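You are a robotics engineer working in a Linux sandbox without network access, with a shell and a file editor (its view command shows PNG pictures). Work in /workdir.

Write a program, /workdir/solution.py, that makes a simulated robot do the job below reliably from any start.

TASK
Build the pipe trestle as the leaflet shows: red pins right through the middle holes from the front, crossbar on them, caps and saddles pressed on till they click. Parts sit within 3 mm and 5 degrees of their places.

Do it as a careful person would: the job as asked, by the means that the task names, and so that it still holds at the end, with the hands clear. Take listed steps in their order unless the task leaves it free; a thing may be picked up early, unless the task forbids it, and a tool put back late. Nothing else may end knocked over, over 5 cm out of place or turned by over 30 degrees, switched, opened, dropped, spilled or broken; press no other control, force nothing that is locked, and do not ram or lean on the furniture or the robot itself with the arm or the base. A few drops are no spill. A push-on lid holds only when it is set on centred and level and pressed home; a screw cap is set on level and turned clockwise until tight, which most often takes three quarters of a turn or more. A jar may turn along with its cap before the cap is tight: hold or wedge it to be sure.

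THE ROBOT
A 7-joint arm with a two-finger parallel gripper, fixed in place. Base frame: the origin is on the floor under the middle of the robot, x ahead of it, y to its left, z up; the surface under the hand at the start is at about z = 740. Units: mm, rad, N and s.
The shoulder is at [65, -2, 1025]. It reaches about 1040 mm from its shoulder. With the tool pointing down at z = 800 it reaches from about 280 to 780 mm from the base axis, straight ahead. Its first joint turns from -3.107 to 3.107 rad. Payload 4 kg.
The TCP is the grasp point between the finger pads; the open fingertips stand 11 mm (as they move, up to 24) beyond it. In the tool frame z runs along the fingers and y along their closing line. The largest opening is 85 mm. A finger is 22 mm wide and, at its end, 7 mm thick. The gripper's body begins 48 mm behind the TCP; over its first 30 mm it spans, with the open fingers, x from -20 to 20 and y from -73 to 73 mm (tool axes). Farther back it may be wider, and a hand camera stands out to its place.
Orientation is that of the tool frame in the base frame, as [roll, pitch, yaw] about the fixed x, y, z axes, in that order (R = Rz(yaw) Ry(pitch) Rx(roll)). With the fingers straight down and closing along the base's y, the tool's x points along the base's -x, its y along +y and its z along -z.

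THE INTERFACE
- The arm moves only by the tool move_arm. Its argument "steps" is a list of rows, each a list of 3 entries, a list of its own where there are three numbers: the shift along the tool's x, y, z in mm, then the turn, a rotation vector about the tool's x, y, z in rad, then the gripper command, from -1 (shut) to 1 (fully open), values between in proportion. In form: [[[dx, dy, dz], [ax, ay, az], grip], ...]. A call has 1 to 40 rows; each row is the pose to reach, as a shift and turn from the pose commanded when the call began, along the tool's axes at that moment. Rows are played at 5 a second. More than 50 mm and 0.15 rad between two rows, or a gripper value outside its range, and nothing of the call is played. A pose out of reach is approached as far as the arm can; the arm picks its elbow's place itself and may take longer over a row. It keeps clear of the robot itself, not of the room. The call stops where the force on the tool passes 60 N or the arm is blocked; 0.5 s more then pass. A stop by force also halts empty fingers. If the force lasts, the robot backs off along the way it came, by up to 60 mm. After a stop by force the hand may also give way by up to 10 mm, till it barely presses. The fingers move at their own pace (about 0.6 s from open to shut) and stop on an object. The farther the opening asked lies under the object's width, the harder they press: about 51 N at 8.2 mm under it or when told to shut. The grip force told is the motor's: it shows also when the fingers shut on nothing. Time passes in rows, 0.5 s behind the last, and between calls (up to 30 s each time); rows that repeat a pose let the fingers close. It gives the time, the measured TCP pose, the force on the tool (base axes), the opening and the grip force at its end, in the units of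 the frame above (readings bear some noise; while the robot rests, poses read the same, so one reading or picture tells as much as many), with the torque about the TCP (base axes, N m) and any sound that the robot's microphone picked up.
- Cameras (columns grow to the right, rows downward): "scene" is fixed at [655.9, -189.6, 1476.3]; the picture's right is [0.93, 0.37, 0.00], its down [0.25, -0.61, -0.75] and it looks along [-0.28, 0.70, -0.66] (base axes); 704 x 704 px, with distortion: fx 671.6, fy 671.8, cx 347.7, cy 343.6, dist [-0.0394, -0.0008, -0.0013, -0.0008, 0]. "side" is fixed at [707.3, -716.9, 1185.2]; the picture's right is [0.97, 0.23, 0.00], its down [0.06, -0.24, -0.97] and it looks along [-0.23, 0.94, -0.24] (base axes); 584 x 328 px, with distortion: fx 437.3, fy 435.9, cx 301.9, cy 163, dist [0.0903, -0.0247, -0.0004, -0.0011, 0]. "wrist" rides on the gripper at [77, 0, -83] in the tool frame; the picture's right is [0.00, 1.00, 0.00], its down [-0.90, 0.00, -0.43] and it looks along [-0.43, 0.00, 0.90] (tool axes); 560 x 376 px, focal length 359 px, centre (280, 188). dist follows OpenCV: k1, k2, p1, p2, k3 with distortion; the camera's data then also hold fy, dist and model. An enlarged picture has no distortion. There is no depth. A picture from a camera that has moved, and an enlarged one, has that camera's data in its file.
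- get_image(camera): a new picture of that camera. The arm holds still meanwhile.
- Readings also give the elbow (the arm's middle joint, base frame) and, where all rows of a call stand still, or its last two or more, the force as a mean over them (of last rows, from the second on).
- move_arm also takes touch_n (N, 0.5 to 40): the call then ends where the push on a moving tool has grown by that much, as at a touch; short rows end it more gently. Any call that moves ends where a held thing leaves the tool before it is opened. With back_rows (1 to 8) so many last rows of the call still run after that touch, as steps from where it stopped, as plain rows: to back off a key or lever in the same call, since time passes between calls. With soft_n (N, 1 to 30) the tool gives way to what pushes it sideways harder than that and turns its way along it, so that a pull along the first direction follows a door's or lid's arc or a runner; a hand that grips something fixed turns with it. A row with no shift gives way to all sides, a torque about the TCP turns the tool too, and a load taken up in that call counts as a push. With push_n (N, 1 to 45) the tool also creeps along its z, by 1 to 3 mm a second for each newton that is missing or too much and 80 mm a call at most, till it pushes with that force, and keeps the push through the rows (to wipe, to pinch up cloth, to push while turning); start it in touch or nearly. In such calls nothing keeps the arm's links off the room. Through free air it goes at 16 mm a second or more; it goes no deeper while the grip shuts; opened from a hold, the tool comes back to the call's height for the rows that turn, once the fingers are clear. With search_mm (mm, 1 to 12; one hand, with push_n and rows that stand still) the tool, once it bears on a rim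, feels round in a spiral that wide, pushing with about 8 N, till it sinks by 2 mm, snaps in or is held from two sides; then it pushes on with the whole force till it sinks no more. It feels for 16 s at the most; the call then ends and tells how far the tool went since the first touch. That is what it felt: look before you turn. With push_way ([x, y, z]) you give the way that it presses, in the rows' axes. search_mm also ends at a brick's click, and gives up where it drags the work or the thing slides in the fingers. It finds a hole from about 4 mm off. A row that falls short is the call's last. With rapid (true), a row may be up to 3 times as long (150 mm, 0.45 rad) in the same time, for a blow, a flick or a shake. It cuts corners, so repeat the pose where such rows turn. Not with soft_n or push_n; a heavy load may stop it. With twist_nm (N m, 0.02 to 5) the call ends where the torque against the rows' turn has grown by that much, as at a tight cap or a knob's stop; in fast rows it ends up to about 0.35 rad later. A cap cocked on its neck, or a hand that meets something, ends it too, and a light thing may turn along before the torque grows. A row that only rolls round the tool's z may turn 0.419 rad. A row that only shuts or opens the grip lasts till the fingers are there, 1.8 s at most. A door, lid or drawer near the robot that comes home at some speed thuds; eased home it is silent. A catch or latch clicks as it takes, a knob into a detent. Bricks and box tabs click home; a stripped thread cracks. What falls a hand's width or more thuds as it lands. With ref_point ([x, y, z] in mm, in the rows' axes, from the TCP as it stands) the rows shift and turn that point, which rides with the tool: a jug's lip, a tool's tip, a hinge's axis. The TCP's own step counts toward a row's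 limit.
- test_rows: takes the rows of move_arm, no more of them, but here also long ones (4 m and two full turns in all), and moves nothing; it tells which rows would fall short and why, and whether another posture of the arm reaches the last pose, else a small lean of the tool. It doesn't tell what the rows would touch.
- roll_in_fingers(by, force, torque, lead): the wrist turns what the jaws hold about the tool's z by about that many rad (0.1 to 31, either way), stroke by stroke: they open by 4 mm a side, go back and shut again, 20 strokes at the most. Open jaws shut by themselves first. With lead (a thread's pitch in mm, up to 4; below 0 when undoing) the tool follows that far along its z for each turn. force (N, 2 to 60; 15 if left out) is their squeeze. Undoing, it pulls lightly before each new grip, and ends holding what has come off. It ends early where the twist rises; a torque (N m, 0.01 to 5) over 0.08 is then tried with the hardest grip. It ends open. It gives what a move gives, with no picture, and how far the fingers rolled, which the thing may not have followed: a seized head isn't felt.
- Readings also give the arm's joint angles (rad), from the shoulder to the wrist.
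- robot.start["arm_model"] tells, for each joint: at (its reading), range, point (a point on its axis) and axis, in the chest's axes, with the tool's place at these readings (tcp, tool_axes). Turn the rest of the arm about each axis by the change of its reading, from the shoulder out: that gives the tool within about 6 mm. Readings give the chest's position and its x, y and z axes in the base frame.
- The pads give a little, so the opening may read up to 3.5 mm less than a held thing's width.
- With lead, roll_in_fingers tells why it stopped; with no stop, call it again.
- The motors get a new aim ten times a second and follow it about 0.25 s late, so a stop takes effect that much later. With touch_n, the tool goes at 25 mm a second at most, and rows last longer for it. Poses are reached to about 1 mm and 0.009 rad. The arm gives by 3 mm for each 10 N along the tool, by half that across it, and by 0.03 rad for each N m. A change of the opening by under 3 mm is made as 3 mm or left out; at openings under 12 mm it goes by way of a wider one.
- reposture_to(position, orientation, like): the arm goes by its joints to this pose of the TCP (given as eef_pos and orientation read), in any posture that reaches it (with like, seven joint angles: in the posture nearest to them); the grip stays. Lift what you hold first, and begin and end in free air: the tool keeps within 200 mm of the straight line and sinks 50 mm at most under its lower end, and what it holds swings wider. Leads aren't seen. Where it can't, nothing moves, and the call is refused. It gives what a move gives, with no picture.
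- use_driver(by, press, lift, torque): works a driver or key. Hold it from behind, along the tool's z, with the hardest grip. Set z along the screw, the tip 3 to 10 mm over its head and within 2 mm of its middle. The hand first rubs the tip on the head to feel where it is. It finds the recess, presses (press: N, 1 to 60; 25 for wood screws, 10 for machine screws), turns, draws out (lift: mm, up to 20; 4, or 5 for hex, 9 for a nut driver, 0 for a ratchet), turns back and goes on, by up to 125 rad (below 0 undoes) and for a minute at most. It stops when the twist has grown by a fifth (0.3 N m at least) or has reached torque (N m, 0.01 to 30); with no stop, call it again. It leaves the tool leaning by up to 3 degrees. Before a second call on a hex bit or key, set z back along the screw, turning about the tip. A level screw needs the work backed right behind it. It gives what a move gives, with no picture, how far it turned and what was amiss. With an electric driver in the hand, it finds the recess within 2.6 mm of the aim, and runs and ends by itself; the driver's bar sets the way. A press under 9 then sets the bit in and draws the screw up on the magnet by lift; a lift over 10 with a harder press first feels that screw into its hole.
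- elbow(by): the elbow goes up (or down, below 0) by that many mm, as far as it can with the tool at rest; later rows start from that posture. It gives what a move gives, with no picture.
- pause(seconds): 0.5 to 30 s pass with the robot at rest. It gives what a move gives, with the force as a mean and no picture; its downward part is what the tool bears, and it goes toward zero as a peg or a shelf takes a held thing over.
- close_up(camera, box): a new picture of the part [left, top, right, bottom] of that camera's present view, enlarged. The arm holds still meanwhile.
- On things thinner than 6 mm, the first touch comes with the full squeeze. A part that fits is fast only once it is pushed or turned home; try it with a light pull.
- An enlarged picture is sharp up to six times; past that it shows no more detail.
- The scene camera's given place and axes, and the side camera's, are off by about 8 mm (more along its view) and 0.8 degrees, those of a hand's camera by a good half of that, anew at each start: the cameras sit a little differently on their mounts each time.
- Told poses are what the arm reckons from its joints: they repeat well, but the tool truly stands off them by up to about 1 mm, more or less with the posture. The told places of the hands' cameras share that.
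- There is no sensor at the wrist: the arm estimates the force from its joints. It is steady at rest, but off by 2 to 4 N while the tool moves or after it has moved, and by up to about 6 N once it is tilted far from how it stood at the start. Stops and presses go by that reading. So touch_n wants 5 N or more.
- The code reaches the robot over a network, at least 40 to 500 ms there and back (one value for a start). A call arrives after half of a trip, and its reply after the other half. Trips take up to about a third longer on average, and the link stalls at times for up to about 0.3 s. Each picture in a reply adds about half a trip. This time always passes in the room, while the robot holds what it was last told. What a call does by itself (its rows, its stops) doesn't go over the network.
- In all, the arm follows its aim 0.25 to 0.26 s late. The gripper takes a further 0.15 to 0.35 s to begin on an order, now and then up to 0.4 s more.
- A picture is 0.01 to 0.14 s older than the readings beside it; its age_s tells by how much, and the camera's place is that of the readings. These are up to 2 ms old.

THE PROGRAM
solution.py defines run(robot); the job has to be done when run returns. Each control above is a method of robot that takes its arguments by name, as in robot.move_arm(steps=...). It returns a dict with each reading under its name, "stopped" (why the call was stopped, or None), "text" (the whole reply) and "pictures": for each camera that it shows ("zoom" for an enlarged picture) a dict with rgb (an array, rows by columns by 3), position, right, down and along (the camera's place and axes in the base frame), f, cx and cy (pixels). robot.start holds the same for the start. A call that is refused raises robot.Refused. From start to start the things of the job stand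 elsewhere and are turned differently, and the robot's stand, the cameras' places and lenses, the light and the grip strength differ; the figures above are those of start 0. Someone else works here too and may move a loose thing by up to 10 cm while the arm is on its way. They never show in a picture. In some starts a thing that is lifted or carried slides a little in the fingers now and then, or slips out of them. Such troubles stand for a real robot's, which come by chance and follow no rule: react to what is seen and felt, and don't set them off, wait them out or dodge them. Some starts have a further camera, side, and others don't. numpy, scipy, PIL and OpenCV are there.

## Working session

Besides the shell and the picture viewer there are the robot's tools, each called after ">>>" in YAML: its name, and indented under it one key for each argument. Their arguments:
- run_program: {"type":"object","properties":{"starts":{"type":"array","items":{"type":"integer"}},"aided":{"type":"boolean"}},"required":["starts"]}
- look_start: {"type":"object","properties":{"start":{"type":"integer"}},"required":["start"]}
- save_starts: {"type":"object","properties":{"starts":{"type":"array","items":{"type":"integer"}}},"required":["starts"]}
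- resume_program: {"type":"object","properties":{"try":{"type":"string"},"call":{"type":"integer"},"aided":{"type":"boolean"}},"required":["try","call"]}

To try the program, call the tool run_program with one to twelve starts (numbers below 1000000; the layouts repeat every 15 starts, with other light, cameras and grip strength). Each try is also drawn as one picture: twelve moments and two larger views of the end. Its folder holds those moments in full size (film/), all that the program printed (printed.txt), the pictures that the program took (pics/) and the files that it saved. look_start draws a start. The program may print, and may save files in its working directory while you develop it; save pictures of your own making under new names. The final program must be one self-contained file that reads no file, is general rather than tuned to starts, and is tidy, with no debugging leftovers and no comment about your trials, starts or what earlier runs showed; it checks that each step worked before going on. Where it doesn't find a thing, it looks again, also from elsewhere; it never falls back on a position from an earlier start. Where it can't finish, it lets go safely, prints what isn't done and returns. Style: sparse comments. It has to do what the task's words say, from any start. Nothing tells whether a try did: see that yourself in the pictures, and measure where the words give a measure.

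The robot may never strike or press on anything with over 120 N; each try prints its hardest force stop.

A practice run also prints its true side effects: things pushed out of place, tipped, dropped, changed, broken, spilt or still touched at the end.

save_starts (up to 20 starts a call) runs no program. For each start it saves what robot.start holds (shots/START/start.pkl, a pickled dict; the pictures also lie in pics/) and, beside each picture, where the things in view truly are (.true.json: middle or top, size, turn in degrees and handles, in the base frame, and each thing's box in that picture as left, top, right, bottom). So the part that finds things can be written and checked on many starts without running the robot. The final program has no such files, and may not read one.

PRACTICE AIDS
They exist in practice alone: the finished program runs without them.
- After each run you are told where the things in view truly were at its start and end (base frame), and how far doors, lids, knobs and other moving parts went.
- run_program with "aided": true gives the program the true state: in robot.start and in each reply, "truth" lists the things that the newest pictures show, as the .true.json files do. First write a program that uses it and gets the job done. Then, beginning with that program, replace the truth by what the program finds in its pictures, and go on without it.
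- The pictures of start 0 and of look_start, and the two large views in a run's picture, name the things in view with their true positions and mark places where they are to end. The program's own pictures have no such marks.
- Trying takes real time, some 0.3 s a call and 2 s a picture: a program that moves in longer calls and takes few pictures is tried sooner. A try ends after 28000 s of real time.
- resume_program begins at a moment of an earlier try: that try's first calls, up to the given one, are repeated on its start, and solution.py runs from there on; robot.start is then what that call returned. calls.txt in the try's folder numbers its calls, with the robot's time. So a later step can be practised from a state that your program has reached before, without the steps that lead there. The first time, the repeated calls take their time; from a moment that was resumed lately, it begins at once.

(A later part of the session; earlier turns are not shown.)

```bash
cd /workdir && cat dev/p3_arm.py dev/p4_find.py
```

```text
# ---------------------------------------------------------------- moving the arm

SHOULDER = np.array([60, 0, 1025.0])
UPPER_ARM, FOREARM, WRIST = 420.8, 314.4, 309.5
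LONGEST = 716.0
MAST_HEAD, MAST_ROOM = np.array([-20, 157, 1530.0]), 160.0
PLAY, SLIGHT, HOVER = 16.0, 7.0, 70.0
DOWN = turn(EX, np.pi)
MOUNT = frame((77, 0, -83), Rotation.from_matrix([[0, -.9027, -.4303], [1, 0, 0], [0, -.4303, .9027]]).as_matrix())


class Trouble(Exception):
    """A step did not go as planned; patience is how often the same may happen before it is given up."""
    patience = 4


class NoWay(Trouble):
    """The hand cannot get there from where it is."""


class Lost(Trouble):
    """A thing is not where it was thought to be."""

    def __init__(self, thing, how, patience=7):
        super().__init__(f"the {thing.kind} {how}")
        self.thing, self.patience = thing, patience


def posture(T):
    """With the elbow up: the arm's stretch, the wrist's twist and bend, the hand's roll and the room to the stand's mast."""
    def dot(a, b):
        return np.clip((a * b).sum(-1), -1, 1)

    x, y, z, at = np.moveaxis(np.asarray(T)[..., :3, :], -1, 0)
    way = at - WRIST * z - SHOULDER
    stretch, side = np.linalg.norm(way, axis=-1), unit(np.cross(EZ, way))
    sag = np.arccos(np.clip((FOREARM ** 2 + stretch ** 2 - UPPER_ARM ** 2) / (2 * FOREARM * stretch), -1, 1))[..., None]
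    forearm = unit(way) * np.cos(sag) + np.cross(side, unit(way)) * np.sin(sag)
    hinge = unit(np.cross(forearm, z))
    head = MAST_HEAD - SHOULDER - way
    room = np.linalg.norm(head - forearm * np.clip((head * forearm).sum(-1, keepdims=True), -FOREARM, 0), axis=-1)
    room = np.minimum(room, MAST_ROOM + 300 * (1.65 - np.arctan2(way[..., 1], way[..., 0])))
    return stretch, np.arccos(dot(hinge, side)), np.arccos(dot(forearm, z)), np.arctan2(dot(hinge, x), -dot(hinge, y)), room


def reachable(T, slack=0.0):
    stretch, twist, bend, roll, room = posture(T)
    off_body = np.linalg.norm(np.asarray(T)[..., :2, 3] - SHOULDER[:2], axis=-1) > 180 - 100 * slack
    return (off_body & (stretch > 270 - 200 * slack) & (stretch < LONGEST + 50 * slack) & (twist < 1.4 + 2 * slack)
            & (bend > .3 - slack) & (bend < 1.95 + slack) & (np.abs(roll) < 2.97 + slack)
            & (room > MAST_ROOM - 80 * min(slack, .2)))


def polar(T):
    """A tool pose as bearing, radius, height, lean (two) and spin; at spin 0 the camera points outward."""
    x, y = T[:2, 3] - SHOULDER[:2]
    bearing = np.arctan2(y, x)
    R = (turn(EZ, -bearing) @ T @ DOWN)[:3, :3]
    lean = unit(np.cross(EZ, R[:, 2])) * np.arccos(np.clip(R[2, 2], -1, 1))
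    return np.array([bearing, np.hypot(x, y), T[2, 3], lean[0], lean[1], yaw_of(rot(-lean) @ R)])


def wound(T, roll):
    """The polar form with the spin on the same turn as the hand's last joint."""
    c = polar(T)
    c[5] = roll + wrap(c[5] - roll)
    return c


def from_polar(c):
    bearing, radius, z, lean_x, lean_y, spin = c
    return flat(*SHOULDER[:2], 0, bearing) @ frame((radius, 0, z), rot((lean_x, lean_y, 0))) @ turn(EZ, spin) @ DOWN


def leaned(T):
    """The pose, leaned about the TCP as far as it takes to keep the wrist within reach."""
    way = T[:3, 3] - SHOULDER
    far = np.linalg.norm(way)
    most = np.arccos(np.clip((far ** 2 + WRIST ** 2 - LONGEST ** 2) / (2 * far * WRIST), -1, 1))
    excess = max(0.0, np.arccos(np.clip(T[:3, 2] @ way / far, -1, 1)) - most)
    return frame(T[:3, 3], rot(unit(np.cross(T[:3, 2], way)) * excess) @ T[:3, :3])


def line(A, B, step=30.0, angle=.11):
    distance, swing = apart(A, B)
    count = int(max(distance / step, swing / angle)) + 1
    spin = rotvec(A[:3, :3].T @ B[:3, :3])
    return [frame(A[:3, 3] + (B - A)[:3, 3] * s, A[:3, :3] @ rot(spin * s)) for s in np.arange(1, count + 1) / count]


def arc(a, b):
    change = np.abs(b - a)
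    length = np.linalg.norm([change[0] * max(a[1], b[1]), change[1], change[2]])
    count = int(max(length / 30, (change[0] + change[5] + np.hypot(change[3], change[4])) / .11)) + 1
    return [leaned(from_polar(a + (b - a) * s)) for s in np.arange(1, count + 1) / count]


def clearance(poses, carried, fixed, enough=40.0):
    """For each pose, the least gap between the solids carried there and the fixed ones."""
    def spread(T, boxes):
        halves = (T[..., :3, :3] * (boxes[:, 1] - boxes[:, 0])[:, None] / 2).reshape(-1, 3, 3)
        return ((T[..., :3, :3] * boxes.mean(1)[:, None]).sum(-1) + T[..., :3, 3]).reshape(-1, 3), halves

    least = np.full(len(poses), float(enough))
    if not (len(poses) and carried and fixed):
        return least
    a, A = spread(np.array(poses)[:, None] @ np.array([T for T, _ in carried]), np.array([b for _, b in carried]))
    b, B = spread(np.array([T for T, _ in fixed]), np.array([b for _, b in fixed]))
    i, j = np.nonzero((np.abs(a[:, None] - b) - np.abs(A).sum(2)[:, None] - np.abs(B).sum(2)).max(2) < enough)
    u, v = A[i].transpose(0, 2, 1), B[j].transpose(0, 2, 1)
    axes = unit(np.hstack([u, v, np.cross(u[:, :, None], v[:, None]).reshape(-1, 9, 3) + 1e-6]))
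    gaps = np.abs(axes @ (a[i] - b[j])[..., None])[..., 0] - np.abs(axes @ A[i]).sum(2) - np.abs(axes @ B[j]).sum(2)
    np.minimum.at(least, i // len(carried), gaps.max(1))
    return least


def backed(T, distance):
    return T @ frame((0, 0, -distance))


def route(A, roll, B, carried, fixed):
    """Poses from A to B: straight if that is short and free, else over the top of what stands between."""
    def free(poses, margin):
        return clearance(poses, carried, fixed, margin + 1).min() > margin

    def crest(c, height, inward, lean, bearing):
        return np.r_[min(c[0], bearing), max(c[1] - inward, min(c[1], 330)), height, c[3:5] * lean, c[5]]

    first, last = clearance([A, B], carried, fixed) - 1.5
    a, b = wound(A, roll), wound(B, posture(B)[3])
    if apart(A, B)[0] < 150 and free(arc(a, b), min(first, last, 35)) and reachable(arc(a, b), .1).all():
        return arc(a, b)
    bearings = [np.pi] + [bearing for bearing in (1.35, 1.15) if bearing < max(a[0], b[0])]
    for wanted, back, slack in ((35, 0, .1), (25, 0, .1), (12, 60, .1), (4, 30, .1), (12, 0, 9), (4, 30, 9)):
        start, end = wound(backed(A, back), a[5]), wound(backed(B, back), b[5])
        for rise, *course in itertools.product(range(0, 400, 25), (0, 70, 140), (1, .4), bearings):
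            height = max(start[2], end[2]) + rise
            up, over = crest(start, height, *course), crest(end, height, *course)
            across = arc(up, over)
            if height > 1280 or not free(across, wanted):
                continue
            leave, arrive = arc(start, up), arc(over, end)
            if back:
                leave, arrive = arc(a, start) + leave, arrive + arc(end, b)
            if (free(leave, min(first, wanted / 2)) and free(arrive, min(last, wanted / 2))
                    and reachable(leave + across + arrive, slack).all()):
                return leave + across + arrive
    raise NoWay("there is no free way for the hand")


def hand(width):
    return [(frame(), box) for box in hand_boxes(width)]


class Arm:
    def __init__(self, robot):
        self.robot = robot
        self.opening, self.clicks = 85.0, 0
        self.held, self.in_hand, self.held_width = None, None, 0.0
        self.read(robot.start)
        self.aim = self.T

    def read(self, reply):
        self.T = frame(reply["eef_pos"], Rotation.from_euler("xyz", reply["orientation"]).as_matrix())
        self.width, self.joints = reply["gripper_width"], reply["joint angles"]
        self.clicks += any(line.startswith("heard") and ("snap" in line or "click" in line)
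                           for line in reply["text"].splitlines())
        self.force = np.array(reply["contact_force"], float)
        if self.held:
            self.held.T = self.T @ self.in_hand

    def solids(self):
        width = self.width if self.held else max(self.width, self.opening)
        return hand(width) + ([(self.in_hand, box) for box in self.held.shape.boxes] if self.held else [])

    def play(self, poses, rest=0, **options):
        """Goes through the poses and tells whether the last one was reached."""
        poses = list(poses) + list(poses[-1:]) * rest
        grip = float(np.clip(self.opening / 42.5 - 1, -1, 1))
        while poses:
            count = 22 if len(poses) > 25 else len(poses)
            batch, poses = poses[:count], poses[count:]
            steps = [inverse(self.aim) @ T for T in batch]
            rows = [[T[:3, 3].tolist(), rotvec(T[:3, :3]).tolist(), grip] for T in steps]
            try:
                reply = self.robot.move_arm(steps=rows, **options)
            except self.robot.Refused as refusal:
                raise Trouble(f"a move was refused: {refusal}") from None
            self.read(reply)
            log_move(self, batch, options, reply)  #dbg
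            distance, angle = apart(self.T, batch[-1])
            short = reply["stopped"] or "out of reach" in reply["text"]
            self.aim = self.T if short or (rest and not poses and (distance > 3 or angle > .025)) else batch[-1]
            if self.held and ("left the tool" in reply["text"] or self.width < self.held_width - 6):
                self.lose()
            if short:
                return False
        return True

    def lose(self):
        part, self.held = self.held, None
        self.set_opening(self.held_width + SLIGHT)
        self.back_off()
        raise Lost(part, "slipped out of the fingers")

    def slide(self, T, step=15.0, rest=1, **options):
        return self.play(line(self.aim, T, step), rest, **options)

    def back_off(self):
        self.slide(leaned(backed(self.T, 45)), rest=2)

    def set_opening(self, opening):
        self.opening = opening
        self.play([self.aim], 2)

    def press(self, way, force):
        """Presses with this force; the commanded pose then lies beyond the tool by what the arm gives."""
        self.play([self.aim], 5, push_n=force, push_way=(way @ self.aim[:3, :3]).tolist())
        self.aim = shifted(self.T, way * force * .55)

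    def reach(self, T, rest=3):
        for _ in range(3):
            self.slide(T, rest=rest)
            if np.allclose(self.aim, T):
                return
            if np.linalg.norm(self.force) > 12:
                self.back_off()
                break
        raise Trouble("the hand did not get to its place")

    def trim(self, T, point=(0, 0, 0)):
        """Corrects the aim until this point of the tool reads where the pose T has it."""
        self.reach(T)
        for _ in range(3):
            spin = rotvec(T[:3, :3] @ self.T[:3, :3].T)
            spin *= np.abs(spin) > .005
            at = carry(self.T, point)
            shift = carry(T, point) - at
            if np.abs(shift).max() < .6 and not spin.any():
                break
            self.play([frame(at + shift, rot(spin)) @ shifted(self.aim, -at)], 3)
            self.aim = T

    def leave_mast(self):
        """Swings away from the mast without rising toward its head."""
        here = wound(self.aim, self.joints[6])
        if here[0] > 1.1 and posture(self.aim)[4] < MAST_ROOM:
            self.play(arc(here, np.r_[1.1, here[1:]]), 3)

    def raise_elbow(self):
        if abs(self.joints[2]) > .45:
            with contextlib.suppress(self.robot.Refused):
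                self.read(self.robot.elbow(by=200))

    def untwist(self):
        """Changes to the plain posture of the arm, with the tool ending where it is."""
        bearing, *_, spin = polar(self.T)
        with contextlib.suppress(self.robot.Refused):
            self.read(self.robot.reposture_to(
                position=self.T[:3, 3].tolist(), orientation=Rotation.from_matrix(self.T[:3, :3]).as_euler("xyz").tolist(),
                like=[float(bearing), .3, 0, 1.45, 0, 1.4, float(spin)]))
            self.aim = self.T
            log("!! untwisted", np.array(self.joints))  #dbg


# ---------------------------------------------------------------- finding things

LIKELY, SURE, CERTAIN = .45, .65, .72
SMALL = ("cap", "saddle", "pin")
PLUMB = (frame(), span(1, 1, (0, 200)))
FROM_ABOVE = View(dict(rgb=np.zeros((600, 600, 3)), f=1000.0, cx=300, cy=300),
                  frame((0, 0, TABLE_Z + 1400)) @ DOWN, Camera(), [])


class Layers:
    """The edges of several views, laid on level planes over a patch of the table and averaged."""

    def __init__(self, views, known, low, high, cell, border):
        self.cell, self.pad = cell, int(border / cell) + 2
        self.low = np.asarray(low, float)
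        self.size = tuple(int(n) for n in (np.asarray(high) - self.low) / cell + 1)
        middle = np.r_[(self.low + high) / 2, TABLE_Z]
        self.views = [(view, cv2.GaussianBlur(view.rgb, (0, 0), max(.6, .55 * cell * view.scale(middle))),
                       view.free_of(known)) for view in views]
        self.fields = {}

    def field(self, z, colour):
        z = round(z / 4) * 4
        if (z, *colour) not in self.fields:
            size = tuple(n + 2 * self.pad for n in self.size)
            plane = np.array([[self.cell, 0, 0], [0, self.cell, 0], [0, 0, z], [0, 0, 1.0]])
            plane[:2, 2] = self.low - self.pad * self.cell
            total = np.zeros((3, *size[::-1]), np.float32)
            for view, rgb, free in self.views:
                K = np.array([[view.f, 0, view.centre[0], 0], [0, view.f, view.centre[1], 0], [0, 0, 1, 0]])
                H = K @ inverse(view.T) @ plane
                valid = cv2.warpPerspective(free, H, size, flags=cv2.WARP_INVERSE_MAP | cv2.INTER_NEAREST)
                x, y, w, h = cv2.boundingRect(valid)
                if w * h < 9:
                    continue
                image = rgb @ np.float32(colour) if any(colour) else rgb
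                image = cv2.warpPerspective(image, H @ [[1, 0, x], [0, 1, y], [0, 0, 1]], (w, h),
                                            flags=cv2.WARP_INVERSE_MAP | cv2.INTER_LINEAR,
                                            borderMode=cv2.BORDER_REPLICATE)
                gx, gy = (cv2.Sobel(image, -1, *d, scale=1 / 8) for d in ((1, 0), (0, 1)))
                if any(colour):
                    a, b, weight = gx, gy, cv2.magnitude(gx, gy) + 4
                else:
                    xx, yy, xy = (cv2.transform(p, np.ones((1, 3))) for p in (gx * gx, gy * gy, gx * gy))
                    a, b, weight = xx - yy, 2 * xy, xx + yy + 30
                total[:, y:y + h, x:x + w] += np.stack([a / weight, b / weight, np.ones_like(a)]) * valid[y:y + h, x:x + w]
            self.fields[(z, *colour)] = total[:2] / (total[2] + .4)
        return self.fields[(z, *colour)]

    def match(self, points, angles, colours):
        """How well edges at these places, with normals at these angles, are met at each shift."""
        w, h = self.size
        total = np.zeros((h, w), np.float32)
        for (x, y, z), angle, colour in zip(points, angles, colours):
            i, j = round(y / self.cell) + self.pad, round(x / self.cell) + self.pad
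            a, b = self.field(z, colour)[:, i:i + h, j:j + w]
            angle = angle if any(colour) else 2 * angle
            cv2.scaleAdd(a, np.cos(angle), total, total)
            cv2.scaleAdd(b, np.sin(angle), total, total)
        return total / len(points)

    def peaks(self, kind, T, count):
        """The best places for the thing, lying as in T and turned any way, as pairs of merit and pose."""
        thing = Thing(kind, T)
        X, normal, colours = edge_samples(thing, FROM_ABOVE, [])
        pick = np.unique(np.linspace(0, len(X) - 1, 70).astype(int))
        X, angles = X[pick], np.arctan2(-normal[pick, 1], normal[pick, 0])
        colours = [tuple(pair.reshape(2, 3)[k % 3 // 2]) for k, pair in enumerate(colours[pick])]
        circuit = 2 * np.pi / (thing.shape.symmetry if abs(T[2, 2]) > .999 else 1)
        turns = max(4, int(circuit * np.linalg.norm(X[:, :2], axis=1).max() / (2.2 * self.cell)))
        best, best_yaw = np.full((2, *self.size[::-1]), -1, np.float32)
        for yaw in np.arange(turns) * circuit / turns:
            merit = self.match(carry(turn(EZ, yaw), X), angles + yaw, colours)
            best_yaw[merit > best] = yaw
            np.maximum(best, merit, out=best)
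        found = []
        for _ in range(count):
            i, j = np.unravel_index(best.argmax(), best.shape)
            found.append((best[i, j], flat(*self.low + self.cell * np.array([j, i]), 0, best_yaw[i, j]) @ T))
            cv2.circle(best, (int(j), int(i)), int(16 / self.cell), -1, -1)
        return found


def as_laid_out(kind):
    shape = SHAPES[kind]
    return [shape.resting(shape.rests[0], floor=PIN_REST if kind == "pin" else 0)]


def as_fallen(kind, floors=(0, PLATE_TOP)):
    shape = SHAPES[kind]
    return [shape.resting(R, floor=floor) for R in shape.rests for floor in floors]


def as_leaning(kind, floors=(0, PLATE_TOP), least=0.0, most=.7):
    shape, poses = SHAPES[kind], []
    for R, axis, floor in itertools.product(shape.rests, (0, 1), floors):
        extent = np.ptp(shape.hull @ R.T, axis=0)
        step = min(16 / extent[1 - axis], .45)
        if extent[2] < 100:
            for angle in np.arange(least + step, most, step):
                poses += [shape.resting(rot(np.eye(3)[axis] * a) @ R, floor=floor) for a in (angle, -angle)]
    return poses


def views_of(point, views, most=5):
    showing = [view for view in views if view.inside(view.pixels(point))]
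    return sorted(showing, key=lambda view: -view.scale(point))[:most]


def reversed_poses(thing):
    """Poses that show nearly the same outline as the thing's own."""
    if thing.kind == "pin":
        return [frame(thing.body, rot(EZ * np.pi) @ thing.T[:3, :3])]
    middle, over, quarter = thing.shape.middle, turn(EX, np.pi), turn(EZ, np.pi / 2)
    turns = dict(foot=[turn(EZ, np.pi)], crossbar=[turn(EX, k * np.pi / 2) for k in (1, 2, 3)],
                 saddle=[over, quarter, quarter @ over], post=[over], cap=[over]).get(thing.kind, [])
    return [thing.T @ frame(middle) @ R @ frame(-middle) for R in turns]


def shows_mark(thing, views):
    """How plainly a pin's shaft or the crossbar's top slots show where this pose has them, from 0.3 to 1."""
    points, steps = carry(thing.T, thing.shape.mark[0]), []
    aside = thing.T[:3, 0] * thing.shape.mark[1]
    for view in views:
        if unit(view.T[:3, 3] - thing.middle) @ thing.T[:3, 2] > .18:
            uv = view.pixels(np.stack([points - aside, points, points + aside]))
            steps += list(np.linalg.norm(np.diff(view.read(uv), axis=0), axis=2).min(0)[view.inside(uv).all(0)])
    return np.interp(np.median(steps) if thing.kind == "pin" else np.mean(steps), (4, 14), (.3, 1)) if len(steps) > 4 else .7


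def coloured(kind, view, pixels):
    """Which of the pixels have the colour of this kind of part; bare metal may have any."""
    rgb, table = view.read(pixels), view.camera.table
    r, g, b = np.moveaxis(rgb, -1, 0) / (rgb.max(-1) + 20)
    glare = rgb.max(-1) > 240
    if kind == "cap":
        greyer = 2 * g - r - b < .4 * table @ (-1, 2, -1) / (table.max() + 20)
        return greyer & (np.ptp([r, g, b], axis=0) < .3) & (rgb[..., 1] < 1.6 * table[1])
    if kind == "saddle":
        return (b > r + .27) & (b > g + .13) & (g > r) | glare & (g > r + .15) & (b > g - .02)
    if kind == "pin":
        return (r > g + .18) & (g < b + .14) | glare & (r > g + .1) & (g < b + .06)
    return np.ones_like(glare)


def shows_colour(thing, views, known):
    (low, high), solids, shown = thing.shape.boxes[0], [s for other in known for s in other.solids()], []
    points = carry(thing.T, low + (high - low) * np.array(list(itertools.product((.2, .4, .6, .8), repeat=3))))
    for view in views:
        uv = view.pixels(points)
        free = view.inside(uv) & ~hidden(points, view.T[:3, 3], solids + view.hand)
        shown += list(coloured(thing.kind, view, uv[None])[0][free])
    return sum(shown) >= len(shown) / 2


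def masks_of(known, spared):
    """The solids that blot out the picture, less the lowest one of some kinds: a part may lie on or against that."""
    return [s for thing in known for s in thing.solids()[thing.kind in spared:]]


def blotches(kind, views, known, area, count, cell=3.0):
    """Points where the views agree that something has the colour of a small part, each with its merit."""
    points = np.dstack(np.meshgrid(*(np.arange(*ends, cell) for ends in np.transpose(area)), TABLE_Z + 14))
    right, shown = np.zeros((2, *points.shape[:2]), np.float32)
    for view in views:
        uv = view.pixels(points)
        free = cv2.remap(view.free_of(masks_of(known, () if kind == "cap" else ("foot",))), np.float32(uv), None, cv2.INTER_NEAREST)
        right += free * coloured(kind, view, uv)
        shown += free
    share = (right / (shown + .5)) ** 2
    merit = cv2.GaussianBlur(share, (0, 0), (5 if kind == "pin" else 8) / cell) - 1.3 * cv2.GaussianBlur(share, (0, 0), 35 / cell)
    found = []
    while len(found) < count and merit.max() > .2:
        i, j = np.unravel_index(merit.argmax(), merit.shape)
        log("blotch", kind, points[i, j], float(merit.max()))  #dbg
        found.append((merit.max(), points[i, j]))
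        cv2.circle(merit, (int(j), int(i)), int(35 / cell), -1, -1)
    return found


def floor_under(point, known):
    """How far over the table the highest piece of the trestle beneath the point ends."""
    solids = [s for t in known if t.placed or t.kind == "foot" for s in t.solids()]
    tops = [carry(T, corners(box))[:, 2].max() for T, box in solids if hidden(point[None], point - 500 * EZ, [(T, box)])[0]]
    return max([top - TABLE_Z for top in tops if top < point[2] + 8], default=0.0)


def at_rest(thing, floor):
    """The nearest pose in which the thing would lie firmly at this height."""
    shape, R = thing.shape, thing.T[:3, :3]
    up = max((R @ S[:3, :3] @ rest[2] for rest in shape.rests for S in shape.turns), key=lambda up: up[2])
    return shape.resting(rot(unit(np.cross(up, EZ)) * np.arccos(min(up[2], 1))) @ R, thing.middle[:2], floor)


def unroll(thing):
    """A pin looks the same however it is rolled, so it is taken to be level across."""
    if thing.kind == "pin":
        thing.T = thing.T @ turn(EY, np.arctan2(thing.T[2, 0], thing.T[2, 2]))


def settle(kind, T, views, known, give):
    """The thing that this rough pose leads to. It is taken to lean or hover only if that fits clearly better."""
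    def fitted(T, give):
        thing = Thing(kind, T)
        fit([thing], near, known, give, (4, 2.5, 1.5, 1, .7, .5))
        return thing

    near = views_of(carry(T, SHAPES[kind].middle), views)
    options = [fitted(T, give)]
    if options[0].score > .33:
        options += [fitted(T, give) for T in reversed_poses(options[0])]
    if give is ANY_WAY:
        for thing in [option for option in options if option.score > .4]:
            unroll(thing)
            floor, height = floor_under(thing.middle, known), carry(thing.T, thing.shape.hull)[:, 2].min() - TABLE_Z
            thing.evidence *= max(.75 - .012 * max(height - floor, -4 * height, 0), .1)
            options.append(fitted(at_rest(thing, floor), ON_TABLE))
    for thing in options if SHAPES[kind].mark else ():
        thing.evidence *= shows_mark(thing, near)
    return max(options, key=lambda t: t.evidence * t.score)


def distinct(things, known):
    """The likely ones among the things, the best first and none in another's place; a sleeve may be round a post."""
    kept = []
    for thing in sorted(things, key=lambda t: -t.evidence):
        hooked = thing.kind == "crossbar" and thing.score > SURE
        taken = [s for other in [*known, *kept] if not (hooked and other.placed) for s in other.solids()]
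        if thing.score > LIKELY and clearance([frame()], thing.solids(), taken)[0] > -4:
            kept.append(thing)
    return kept


def search(kind, views, known, area, poses, give, cell=2.0, tries=6, masked=True):
    """Looks for things of a kind between two corners of the table, lying as in one of the poses."""
    layers = Layers(views, masks_of(known, ("foot", "leaflet")) if masked else [], *area, cell, 1.2 * SHAPES[kind].radius + 10)
    peaks = [peak for T in poses for peak in layers.peaks(kind, T, max(2, tries // len(poses)))]
    peaks.sort(key=lambda peak: -peak[0])
    things = [settle(kind, T, views, known, give) for _, T in peaks[:tries]]
    log_search(kind, peaks, things)  #dbg
    return distinct([t for t in things if shows_colour(t, views_of(t.middle, views), known)], known)


def search_at(kind, views, known, point, tries=8):
    """Tries all the ways in which a small part may lie with its body at about this point."""
    near = [t for t in known if clearance([frame(point)], [PLUMB], t.solids(), 120)[0] < 120]
    shifts, ranked, shape = 2.5 * level_shifts(3), [], SHAPES[kind]
    floors = {floor_under(point + (x, y, 0), near) for x in (-15, 15) for y in (-15, 15)}
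    for T, yaw in itertools.product(as_fallen(kind, floors) + as_leaning(kind, floors), np.arange(0, 2 * np.pi, 9 / shape.radius)):
        thing = Thing(kind, turn(EZ, yaw) @ T)
        thing.T = shifted(thing.T, (point - thing.body) * (1, 1, 0))
        merit = agreement([thing], views, near, shifts, 2.0)
        ranked.append((merit.max(), shifted(thing.T, shifts[merit.argmax()])))
    ranked.sort(key=lambda pair: -pair[0])
    return [settle(kind, T, views, known, ANY_WAY) for _, T in ranked[:tries]]


def around(point, reach):
    return point[:2] - reach, point[:2] + reach


TABLE_AREA = np.array([(-50, -650), (1050, 1000)])
GRID = np.array([(x, y, TABLE_Z) for x in range(*TABLE_AREA[:, 0], 10) for y in range(*TABLE_AREA[:, 1], 10)])


def table_colour(views, foot):
    angles = np.linspace(0, 2 * np.pi, 60)
    ring = carry(foot.T, np.c_[190 * np.cos(angles), 100 * np.sin(angles), 0 * angles])
    return np.median(np.vstack([v.read(v.pixels(ring)[None])[0][v.inside(v.pixels(ring))] for v in views]), axis=0)


def bare_table(views):
    """Which points of the grid show the table's own hue in one of the views."""
    def hue(rgb):
        return (rgb - rgb.mean(-1, keepdims=True)) / (rgb.sum(-1, keepdims=True) + 20)

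    bare = np.zeros(len(GRID), bool)
    for view in views:
        own = hue(view.camera.table)
        mask = np.linalg.norm(hue(cv2.GaussianBlur(view.rgb, (0, 0), 1.5)) - own, axis=-1) < .6 * np.linalg.norm(own)
        mask = cv2.morphologyEx(np.uint8(mask), cv2.MORPH_OPEN, np.ones((5, 5), np.uint8))
        uv = view.pixels(GRID)
        shown = view.inside(uv)
        bare[shown] |= mask[uv[shown, 1].astype(int), uv[shown, 0].astype(int)] > 0
    return bare


def walls(bare):
    """Upright slabs along those edges of the table, as far as it was seen, that face away from the robot."""
    hull = cv2.approxPolyDP(cv2.convexHull(np.float32(GRID[bare, :2])), 15, True)[:, 0]
    slabs = []
    for a, b in zip(hull, np.roll(hull, -1, 0)):
        out = unit((b - a)[::-1] * (1, -1))
        out *= np.sign(out @ (a - hull.mean(0)))
        if out @ a > 300:
            slabs.append((flat(*(a + b) / 2, 0, np.arctan2(out[1], out[0])),
                          span((0, 300), np.linalg.norm(b - a) + 1000, (0, 2000))))
    return slabs
```

```bash
cd /workdir && cat dev/p5_grips.py dev/p6_scout.py | head -c 29000
```

```text
# ---------------------------------------------------------------- grips and places

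class Grip:
    """Tool poses in a part's frame: the fingers close along one of its axes and reach past a point by bite."""

    def __init__(self, kind, point, axis, width, bite, cost=0.0):
        self.point, self.width, self.cost = np.array(point, float), width, cost
        across = frame(point) @ (turn(EZ, np.pi / 2), frame(), turn(EX, np.pi / 2))[axis]
        poses = []
        for flip, tilt in itertools.product((0, np.pi), np.radians(np.arange(-180, 180, 7.5))):
            askew = abs(wrap(4 * tilt)) / 4
            depth = (bite - 11 * np.sin(askew)) / np.cos(askew) - tip_reach(width)
            poses.append(across @ turn(EZ, flip) @ DOWN @ turn(EY, tilt) @ frame((0, 0, depth)))
        self.poses = np.array(poses)[clearance(poses, hand(width + 4), Thing(kind, frame()).solids()) > 1.5]


class Kind:
    """How a kind of part is held, goes in and is pushed home.

    It goes in along way, from depth before its seat, with the point lead first. variants are the poses, each with
    a cost, in which it may be left at its seat, and nudges are changes of aim to try where it does not go in.
    It may have swung and sunk in the fingers by about one of swings and sinks. stages are depths at which to stop
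    and look, and it can be let go when it is less than grace short of its seat.
    """

    def __init__(self, name, count, grips, pushes, depth, clicks=False, way=-EZ, lead=(0, 0, 0), standoff=30.0,
                 variants=None, nudges=None, swings=(), sinks=(0,), stages=(), grace=6.0):
        self.count, self.depth, self.clicks, self.way, self.lead, self.standoff = count, depth, clicks, way, lead, standoff
        self.swings, self.sinks, self.stages, self.grace = swings, sinks, stages, grace
        self.grips, self.pushes = ([Grip(name, *g) for g in given] for given in (grips, pushes))
        self.variants = variants or [(S, 0) for S in SHAPES[name].turns]
        self.nudges = nudges or [frame((x, y, 0)) for x, y in ((0, 0), (0, 0), (1.5, 0), (-1.5, 0), (0, 1.5), (0, -1.5))]


KIT = dict(
    crossbar=Kind("crossbar", 1, [((x, 0, 18), axis, 30, bite, abs(x) + 13 - bite) for x in (0, 25, -25)
                                  for axis in (1, 2) for bite in (13, 0)],
                  [((0, 0, BAR_TOP), axis, 0, -3) for axis in (0, 1)], 71, swings=(0, .06, -.06, .14, -.14)),
    post=Kind("post", 2, [((0, 0, z), axis, 30, 10, (140 - z) / 4) for z in (140, 105, 65) for axis in (0, 1)],
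              [((0, 0, POST_LENGTH), axis, 22, -3) for axis in (0, 1)], SOCKET_TOP - PLATE_TOP, standoff=40.0,
              swings=(0, .06, -.06, .14, -.14, .25, -.25), sinks=(0, 10, 20, 30), grace=33.0),
    pin=Kind("pin", 2, [((0, y, 0), 0, 18, bite, cost + 60 - 10 * bite) for y, cost in ((-4, 0), (-10, 10)) for bite in (6, 4)],
             [((0, -31, 0), 0, 0, 6)], 45,
             way=EY, lead=(0, PIN_TIP, 0), standoff=14.0,
             variants=[(frame((0, -short, 0)) @ turn(EY, roll), 3 * short + 70 * abs(roll))
                       for short in (0, 10) for roll in (0, .2, -.2, .4, -.4)],
             nudges=[frame(), turn(EX, .03)], swings=(.03, .1, .17, .25, .35, .5), stages=(12, 25, 40)),
    saddle=Kind("saddle", 2, [((0, 0, 18), 1, 37, 13), ((0, 0, 18), 1, 37, 9, 4), ((0, 0, 24), 0, 40, 12, 4),
                              ((0, 0, 24), 0, 40, 4, 14)], [((0, 0, 31), 0, 0, -2)], SADDLE_LEG, clicks=True),
    cap=Kind("cap", 2, [((0, 0, z), axis, width, bite, cost) for axis in (0, 1)
                        for z, width, bite, cost in ((16.5, 34, 10.5, 0), (16.5, 34, 2, 25), (6, 25, 4, 15))],
             [((0, 0, 21), axis, 0, -3) for axis in (0, 1)], CAP_PLUG, clicks=True))


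class Place:
    """Where a part belongs: at x along the foot, on or in the parts of bases and resting on those of props."""

    def __init__(self, kind, x, foot, bases=(), props=()):
        self.kind, self.x, self.foot, self.bases, self.props = kind, x, foot, bases, props
        self.part, self.clicked = None, False

    def __str__(self):
        return {-1: "left ", 0: "", 1: "right "}[np.sign(self.x)] + self.kind

    @property
    def hosts(self):
        return [base.part for base in self.bases] or [self.foot]

    @property
    def goal(self):
        T = self.hosts[0].T
        if self.kind == "post":
            return T @ frame((self.x, 0, PLATE_TOP))
        if self.kind == "pin":
            return frame(T[:3, 3], self.foot.T[:3, :3]) @ frame((0, -PIN_SEAT, MIDDLE_HOLE))
        if self.kind == "crossbar":
            a, b = (post.T[:3, 3] for post in self.hosts)
            return flat(*(a + b) / 2, np.arctan2(*(b - a)[1::-1])) @ frame((0, 0, MIDDLE_HOLE + 4.5))
        return T @ frame((0, 0, POST_LENGTH - CAP_PLUG) if self.kind == "cap" else (self.x, 0, BAR_TOP - SADDLE_LEG))

    @property
    def way(self):
        return self.goal[:3, :3] @ KIT[self.kind].way

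    def mouth(self, host):
        """Points round the spot of a host that takes the part."""
        x, z = dict(foot=(self.x, SOCKET_TOP), post=(0, POST_LENGTH), crossbar=(self.x, BAR_TOP))[host.kind]
        return carry(host.T, [(x + a, b, z) for a in (-19, 19) for b in (-19, 19)])

    def misfit(self, part):
        """How far the part stands short of its seat, beside it and askew."""
        offset = self.goal[:3, 3] - part.T[:3, 3]
        short = offset @ self.way
        if self.kind == "pin":
            askew = np.linalg.norm(part.T[:3, 1] - self.way)
        else:
            askew = min(apart(self.goal @ S, part.T)[1] for S in part.shape.turns)
        return short, np.linalg.norm(offset - short * self.way), askew


def places_on(foot):
    posts = [Place("post", x, foot) for x in (-POST_X, POST_X)]
    pins, caps = ([Place(kind, post.x, foot, [post]) for post in posts] for kind in ("pin", "cap"))
    bar = Place("crossbar", 0, foot, posts, pins)
    return [*posts, *pins, bar, *caps, *(Place("saddle", x, foot, [bar]) for x in (-SADDLE_X, SADDLE_X))]


def top_spots(thing):
    points = carry(thing.T, thing.shape.corners[:8] if thing.kind == "pin" and thing.placed else thing.shape.corners)
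    return points[points[:, 2] > points[:, 2].max() - 22]


# ---------------------------------------------------------------- knowing the table

THREE_SIDES, FOUR_SIDES = (2.1, 0, -2.1), (-2.3, -.8, .8, 2.3)


class Scout:
    """Moves the hand about, looks with its camera and keeps track of what stands where."""

    def __init__(self, robot):
        self.robot, self.arm, self.camera = robot, Arm(robot), Camera()
        self.things, self.foot = [], None
        self.floor, self.walls = [(frame(), span(4000, 4000, (0, TABLE_Z)))], []
        self.bare = np.zeros(len(GRID), bool)
        picture = robot.start["pictures"]["wrist"]
        self.f, self.centre = picture["f"], np.array([picture["cx"], picture["cy"]])
        self.size = np.array(picture["rgb"].shape[1::-1])

    def others(self, thing):
        return [t for t in self.things if t is not thing]

    def obstacles(self, without=None):
        return self.walls + [s for t in self.others(without) if t is not self.arm.held for s in t.solids()]

    def loose(self, kind=None):
        return [t for t in self.things if t.kind in KIT and kind in (None, t.kind) and not t.placed]

    def built(self):
        return [self.foot] + [t for t in self.things if t.placed]

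    def missing(self):
        lack = {name: kind.count - sum(t.kind == name for t in self.things) for name, kind in KIT.items()}
        return {name: count for name, count in lack.items() if count > 0}

    def inland(self, points):
        """How far inside the table's edge each point lies."""
        table = cv2.convexHull(np.float32(GRID[self.bare, :2]))
        return np.array([cv2.pointPolygonTest(table, point[:2].tolist(), True) for point in points])

    def sag(self):
        """How far the held part may sink in the fingers on its way."""
        return max(KIT[self.arm.held.kind].sinks) if self.arm.held else 0

    def gap(self, T):
        return clearance([T], self.arm.solids(), self.floor + self.obstacles())[0]

    def way_to(self, T):
        return route(self.arm.aim, self.arm.joints[6], T, self.arm.solids(), self.floor + self.obstacles())

    def parked(self, swing=0.0):
        """A pose high up and drawn in, at about the hand's bearing."""
        bearing, *_, spin = wound(self.arm.aim, self.arm.joints[6])
        return from_polar((min(bearing, 1.1) + swing, 420, TABLE_Z + 360, 0, 0, np.clip(spin, -2.4, 2.4)))

    def keep_low(self, T):
        """Carries the held part just over the table, as near to T as it gets with nothing in the way."""
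        arm, fixed = self.arm, self.floor + self.obstacles()
        a, b = wound(arm.aim, arm.joints[6]), wound(T, posture(T)[3])
        low = a.copy()
        low[2] += max(0, TABLE_Z + 55 - carry(arm.held.T, arm.held.shape.corners)[:, 2].min())
        rise, ways = arc(a, low), []
        if not a[2] < low[2] < b[2] - 40 or clearance(rise, arm.solids(), fixed).min() < min(self.gap(arm.aim) - 1.5, 10):
            return
        for wide in (0, 70, -70, 140, -140):
            across = arc(low, np.r_[b[0], b[1] + wide, low[2], b[3:]])
            gaps = np.min([clearance(frame(EZ * z) @ across, arm.solids(), fixed) for z in (-self.sag() / 2, 40, 80, 120)], axis=0)
            inland = self.inland(P[:3, 3] for P in across)
            count = np.r_[(gaps > 18) & reachable(across) & (inland >= min(inland[0], 90)), False].argmin()
            ways += [across[:k + 1] for k in range(2, count)]
        if ways:
            arm.play(rise + min(ways, key=lambda way: np.hypot(*(way[-1] - T)[:2, 3]) + 3 * len(way)))

    def go(self, T):
        arm = self.arm
        arm.raise_elbow()
        if arm.held:
            self.keep_low(T)
        if abs(arm.joints[2]) > 1.5 or arm.joints[5] < 0:
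            arm.play(self.way_to(self.parked()), 3)
            if arm.T[2, 3] > TABLE_Z + 300:
                arm.untwist()
        if not arm.play(self.way_to(T), 3):
            raise Trouble("the arm was stopped on its way")
        if not np.allclose(arm.aim, T):
            arm.reach(T)

    def snap(self, spots=None, margin=10):
        """A picture from the hand, enlarged around the spots if any are given."""
        told, box = self.arm.T @ MOUNT, None
        if spots is not None:
            Y = carry(inverse(told @ self.camera.fix), spots)
            depth = np.maximum(Y[:, 2:], 20)
            uv = np.clip(self.f * Y[:, :2] / depth + self.centre, 0, self.size)
            part = max(((np.ptp(uv, axis=0) + 2 * margin * self.f / depth.min()) / self.size).max(), .25)
            if part < .85:
                low = np.clip((uv.min(0) + uv.max(0) - self.size * part) / 2, 0, self.size * (1 - part))
                box = [int(v) for v in (*low, *(low + self.size * part))]
        if box:
            picture = self.robot.close_up(camera="wrist", box=box)["pictures"]["zoom"]
        else:
            picture = self.robot.get_image(camera="wrist")["pictures"]["wrist"]
        return View(picture, told, self.camera, [(self.arm.T, box) for box in hand_boxes(self.arm.width)[:6]])

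    def look(self, thing, spots, R, margin=10):
        """A close picture of spots on a thing, from the handiest pose, turned as R if that shows them all."""
        middle, carried, others = spots.mean(0), self.arm.solids(), self.obstacles(thing)
        inward = unit(np.cross(middle - SHOULDER, EZ))
        options = itertools.product((0, 1.5, -1.5, 3), (0, .15, .3, .5), (0, 25, 50), (0, 30, -30, 65, -65),
                                    (55, 75, 100, 130, 170, 210, 260, 330))
        options = sorted(options, key=lambda o: 100 * abs(o[0]) + 400 * o[1] + o[2] / 4 + abs(o[3]) + o[4])
        turned = {o[:2]: frame(middle, rot(inward * o[1]) @ rot(EZ * o[0]) @ R) for o in options[::-1]}
        poses = np.array([turned[o[:2]] @ frame(np.negative(o[2:])) for o in options])
        best, shown = None, 0
        for T in poses[reachable(poses)]:
            Y = carry(inverse(T @ MOUNT), spots)
            seen = ((np.abs(Y[:, :2]) + margin) * self.f < Y[:, 2:] * self.size / 2).all(1)
            if seen.sum() > shown:
                seen &= ~hidden(carry(inverse(T), spots), MOUNT[:3, 3], carried[:6] + carried[len(hand(0)):], 2)
            if seen.sum() > shown:
                seen &= ~hidden(spots, carry(T, MOUNT[:3, 3]), others, -1)
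            if seen.sum() > shown and self.gap(T) > 15 and self.gap(shifted(T, -self.sag() * EZ)) > 3:
                best, shown = T, seen.sum()
                if seen.all():
                    break
        if best is None:
            raise Trouble(f"there is no place to look at the {thing.kind} from")
        self.go(best)
        return self.snap(spots, margin)

    def refit(self, thing, views, give=ON_TABLE, **options):
        fit([thing], views, self.others(thing), give, **options)
        log_fit(self, thing, views)  #dbg
        return thing.score

    def follow(self, thing, views, reach):
        """Refits a thing that may have been pushed by up to reach; it stays as it was unless the views show it well."""
        before = thing.T
        if self.refit(thing, views, radii=(3, 2, 1, .7, .5)) < SURE:
            thing.T = before
            self.refit(thing, views, radii=np.geomspace(reach, .7, 10))
        if thing.evidence < 10:
            thing.T = before
        return thing.evidence

    def pictures_from(self, choices, spots=None):
        """A picture from the first safe pose of each choice."""
        views = []
        if not self.arm.held:
            self.arm.opening = 85.0
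        for poses in choices:
            safe = (T for T in poses if T[2, 3] > TABLE_Z + 225 and reachable(T) and self.gap(T) > 35)
            for T in itertools.islice(safe, 3):
                with contextlib.suppress(NoWay):
                    self.go(T)
                    views.append(self.snap(spots, 25))
                    break
        log_views(views)  #dbg
        return views

    def views_round(self, point, spins, distances, spots=None):
        bearing = polar(frame(point))[0]
        choices = [[frame(point, from_polar((bearing, 0, 0, aside, -lean, spin))[:3, :3])
                    @ frame(unit(np.array([.33, 0, -1])) * (distance + farther) - MOUNT[:3, 3])
                    for aside in (0, .2, .4, -.2) for lean in (0, .15, .3, .45, .6, .75) for farther in (0, 60, 130)]
                   for spin, distance in zip(spins, itertools.cycle(distances))]
        return self.pictures_from(choices, spots)

    def sweep(self, bearings, spin=0.0):
        """Pictures from high up, along a near and a far arc over the table."""
        middle = polar(self.foot.T)[0]
        return self.pictures_from(
            [from_polar((middle + bearing * less - 360 * aside / radius, radius * nearer, TABLE_Z + 360, aside, -lean, spin))
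             for less in (1, .8, .6) for aside in (0, .15, .3) for nearer in (1, .85)]
            for radius, lean, order in ((470, .3, 1), (600, .55, -1)) for bearing in bearings[::order])

    def first_sight(self):
        """Finds the foot and the walls roughly, with the scene camera."""
        self.arm.leave_mast()
        for swing in (0, -.4, -.4):
            self.go(self.parked(swing))
            picture = self.robot.get_image(camera="scene")["pictures"]["scene"]
            told = frame(picture["position"], np.c_[picture["right"], picture["down"], picture["along"]])
            scene = View(picture, told, Camera(), [])
            found = search("foot", [scene], [], TABLE_AREA, as_laid_out("foot"), LEVEL, 3.0, 4)
            if found and (found[0].score > SURE or swing):
                self.foot, scene.camera.table = found[0], table_colour([scene], found[0])
                self.things, self.walls = [self.foot], walls(bare_table([scene]))
                return scene
        raise Trouble("the foot is not to be seen")

    def find_foot(self, views):
        """Finds the foot anew; what has been built on it goes along."""
        found, area = [], around(self.foot.middle, 160)
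        for some in (views, *([view] for view in views_of(self.foot.middle, views))):
            if not any(t.score > CERTAIN for t in found):
                found += search("foot", some, self.loose(), area, as_laid_out("foot"), LEVEL, 3.0, 4)[:1]
        if not found:
            raise Trouble("the foot is not to be seen")
        before, T = self.foot.T, max(found, key=lambda t: t.evidence).T
        self.foot.T = flat(*T[:2, 3], TABLE_Z, yaw_of(T))
        self.refit(self.foot, views, radii=(4, 2.5, 1.5, 1, .7))
        change = self.foot.T @ inverse(before)
        for thing in self.things:
            if thing.placed:
                thing.T = change @ thing.T
        return change

    def calibrate(self, things, views, radii):
        """Finds how the camera sits on the hand, together with the places of the things."""
        fit(things, views, [t for t in self.things if t not in things], ON_TABLE, radii,
            camera_give=np.array([5, 5, 7, .012, .012, .012]))
        log("mount", len(views), self.camera.fix[:3, 3], rotvec(self.camera.fix[:3, :3]) * 100, show(self.foot))  #dbg

    def find_mount(self, close, far):
        """Calibrates on the foot, starting from how it seems to move as the hand turns round it."""
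        shifts, weights = 2 * level_shifts(20), 1.0
        seen = np.ravel([shifts[agreement([self.foot], [view], [], shifts, 2.0).argmax(), :2] for view in close])
        if len(close) > 2:
            A = np.vstack([np.c_[np.eye(2), -view.T[:2, :2]] for view in close])
            for _ in range(4):
                x = np.linalg.lstsq((A.T * weights).T, seen * weights, rcond=None)[0]
                weights = 1 / np.hypot(1, (A @ x - seen) / 3)
            self.foot.T = shifted(self.foot.T, (*x[:2], 0))
            self.camera.fix = self.camera.fix @ frame((*x[2:] * .6, 0), rot(np.array([-x[3], x[2], 0]) * .4 / 350))
        self.calibrate([self.foot], close + views_of(self.foot.middle, far, 3), (8, 6, 4, 2.5, 1.5, 1, 1))
        if self.foot.score < .7:
            self.camera.fix = frame()
            raise Trouble("the views of the foot do not agree")

    def find_leaflet(self, scene, views):
        """The leaflet stands in the way and shows pictures of the parts, so it has to be known."""
        found = [t for t in self.things if t.kind == "leaflet"]
        found = found or search("leaflet", [scene, *views], [self.foot], TABLE_AREA, as_laid_out("leaflet"), ON_TABLE, 5.0, 1)
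        fit(found, views, [self.foot], ON_TABLE, (14, 10, 6, 4, 2.5, 1.5, 1))
        self.things = [self.foot, *found]

    def survey(self):
        scene = self.first_sight()
        views = self.sweep((.72, .36, 0, -.36, -.72))
        scene.told = self.find_foot(views) @ scene.told
        self.camera.table = table_colour(views, self.foot)
        self.bare = bare_table(views)
        self.walls = walls(self.bare | bare_table([scene]))
        self.find_leaflet(scene, views)
        close = self.views_round(self.foot.middle, np.linspace(-2.4, 2.4, 7), (300, 400))
        self.find_mount(close, views)
        views += close
        self.find_leaflet(scene, views)
        self.scan(views, TABLE_AREA)
        if self.missing():
            views += self.sweep((1, .55, .18, -.18, -.55, -1), .6)
            self.scan(views, TABLE_AREA)
        self.calibrate([self.foot, *self.loose("post"), *self.loose("crossbar")], views, (1.5, 1, 1, .7))
        self.bare |= bare_table(views)
        for part in self.loose():
            if part.kind == "pin":
                self.floor.append((flat(*part.middle[:2], TABLE_Z, yaw_of(part.T)), span(90, 120, (0, PIN_REST))))
            else:
                self.bare |= hidden(GRID, part.middle + 3000 * EZ, part.solids(), 15)
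        log_things(self, views)  #dbg

    def study(self, kind, point, rough=None):
        """Makes sure of a part and of the way it lies with enlarged pictures from three sides."""
        radius = SHAPES[kind].radius
        spots = carry(rough, SHAPES[kind].corners) if rough is not None else point + corners(span(radius, radius, 28))
        views = self.views_round(point, THREE_SIDES, (300 + radius,), spots)
        found = [settle(kind, rough, views, self.things, ANY_WAY)] if rough is not None else []
        if kind in SMALL:
            found += search_at(kind, views, self.things, point)
        elif found[0].score < .8:
            found += search(kind, views, self.things, around(point, 40), as_leaning(kind), ANY_WAY, tries=12)
        found = distinct([t for t in found if t.score > .55 and shows_colour(t, views, self.things)], self.things)
        log_study(self, kind, point, found, views)  #dbg
        self.things += found[:1]

    def scan(self, views, area):
        """Checks the loose parts against the views and searches the area for those that are missing."""
        for part in self.loose():
            near = views_of(part.middle, views)
            if len(near) > 1 and self.follow(part, near, 7) < -3:
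                self.things.remove(part)
        known = GRID[self.bare, :2]
        area = np.maximum(area[0], known.min(0)), np.minimum(area[1], known.max(0))
        doubtful = {}
        for kind, count in self.missing().items():
            doubtful[kind] = search(kind, views, self.things, area, as_laid_out(kind), ON_TABLE)
            self.things += [t for t in doubtful[kind][:count] if t.score > CERTAIN and t.evidence > 20 and t.T[2, 2] > .99]
        for kind, count in self.missing().items():
            found = distinct(doubtful[kind], self.things)
            for poses in (as_fallen,) if kind in SMALL else (as_fallen, as_leaning):
                if sum(t.score > SURE for t in found) < count:
                    found += search(kind, views, self.things, area, poses(kind), ANY_WAY, tries=14)
                    found = distinct(found, self.things)
            leads = [(t.score, t.body, t.T) for t in found]
            if kind in SMALL:
                leads += [(merit + .2, point, None) for merit, point in blotches(kind, views, self.things, area, count + 1)]
            leads, studied = [lead for lead in leads if self.inland([lead[1]])[0] > -10], []
            for _, point, rough in sorted(leads, key=lambda lead: -lead[0])[:count + 3]:
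                if kind in self.missing() and all(np.hypot(*(point - other)[:2]) > 12 for other in studied):
                    self.study(kind, point, rough)
                    studied.append(point)

    def search_place(self, place):
        """Looks for a part that has landed in its place, or is part of the way in."""
        kind, shape, goal, depth = place.kind, SHAPES[place.kind], place.goal, KIT[place.kind].depth
        views = self.views_round(carry(goal, shape.middle), THREE_SIDES, (330,), carry(goal, shape.corners))
        poses = [shifted(goal, -place.way * short) @ turn(axis, 5 / shape.radius)
                 for short in np.arange(0, depth + 5, 5) for axis in (0 * EZ, EX, -EX, EY, -EY)]
        if kind == "pin":  # it droops once its tip is out of the post's far wall
            poses += [goal @ frame((0, 23, 0)) @ turn(EX, droop) @ turn(EZ, aside) @ frame((0, -23 - short, 0))
                      for short in range(15, depth, 5) for droop in (.2, .35, .5) for aside in (-.15, 0, .15)]
        found = [Thing(kind, T) for T in poses]
        for part in found:
            fit([part], views, self.things, ANY_WAY, (4, 2.5, 1.5, 1, .7, .5))
        part = max(found, key=lambda t: t.evidence)
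        unroll(part)
        short, aside, askew = place.misfit(part)
        log("in place?", show(part), "short", short, "aside", aside, "askew", askew); log_study(self, kind, goal[:3, 3], [part], views)  #dbg
        if part.score > SURE and short > -3 and shows_colour(part, views, self.things):
            self.things.append(part)
            if short < depth - 3 and aside < 4 and askew < .15:
                place.part, part.placed = part, True

    def search_trestle(self, place):
        """Looks for a part that lies on top of the trestle or leans steeply on it."""
        kind, middle = place.kind, self.foot.middle + 120 * EZ
        views = self.views_round(middle, THREE_SIDES, (350,))
        poses = as_fallen(kind, {round(top_spots(t)[:, 2].max() - TABLE_Z) for t in self.built()})
        if kind in SMALL:
            poses += [SHAPES[kind].resting(np.eye(3), floor=place.goal[2, 3] - TABLE_Z + 4)]
        else:
            poses += as_leaning(kind, least=.6, most=1.15)
        for lead in search(kind, views, self.things, around(middle, 130), poses, ANY_WAY, tries=14, masked=False)[:2]:
            if kind in self.missing():
                self.study(kind, lead.body, lead.T)

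    def find_again(self, thing, place):
        """Looks for a thing round where it last was, then on the trestle, then farther afield."""
        point, views = np.r_[thing.middle[:2], TABLE_Z], []
        self.things = self.others(thing)
        for reach, distance in ((170, 330), (320, 480)):
            views += self.views_round(point, FOUR_SIDES, (distance,))
            for leaflet in (t for t in self.things if t.kind == "leaflet"):
                self.follow(leaflet, views, 40)
            self.scan(views, around(point, reach))
            for search_on in (self.search_place, self.search_trestle) if reach < 200 else ():
                if place.kind in self.missing():
                    search_on(place)
            log_things(self, views)  #dbg
            if not self.missing():
                return
        self.scan(views + self.sweep((.9, .45, 0, -.45, -.9)), TABLE_AREA)
```

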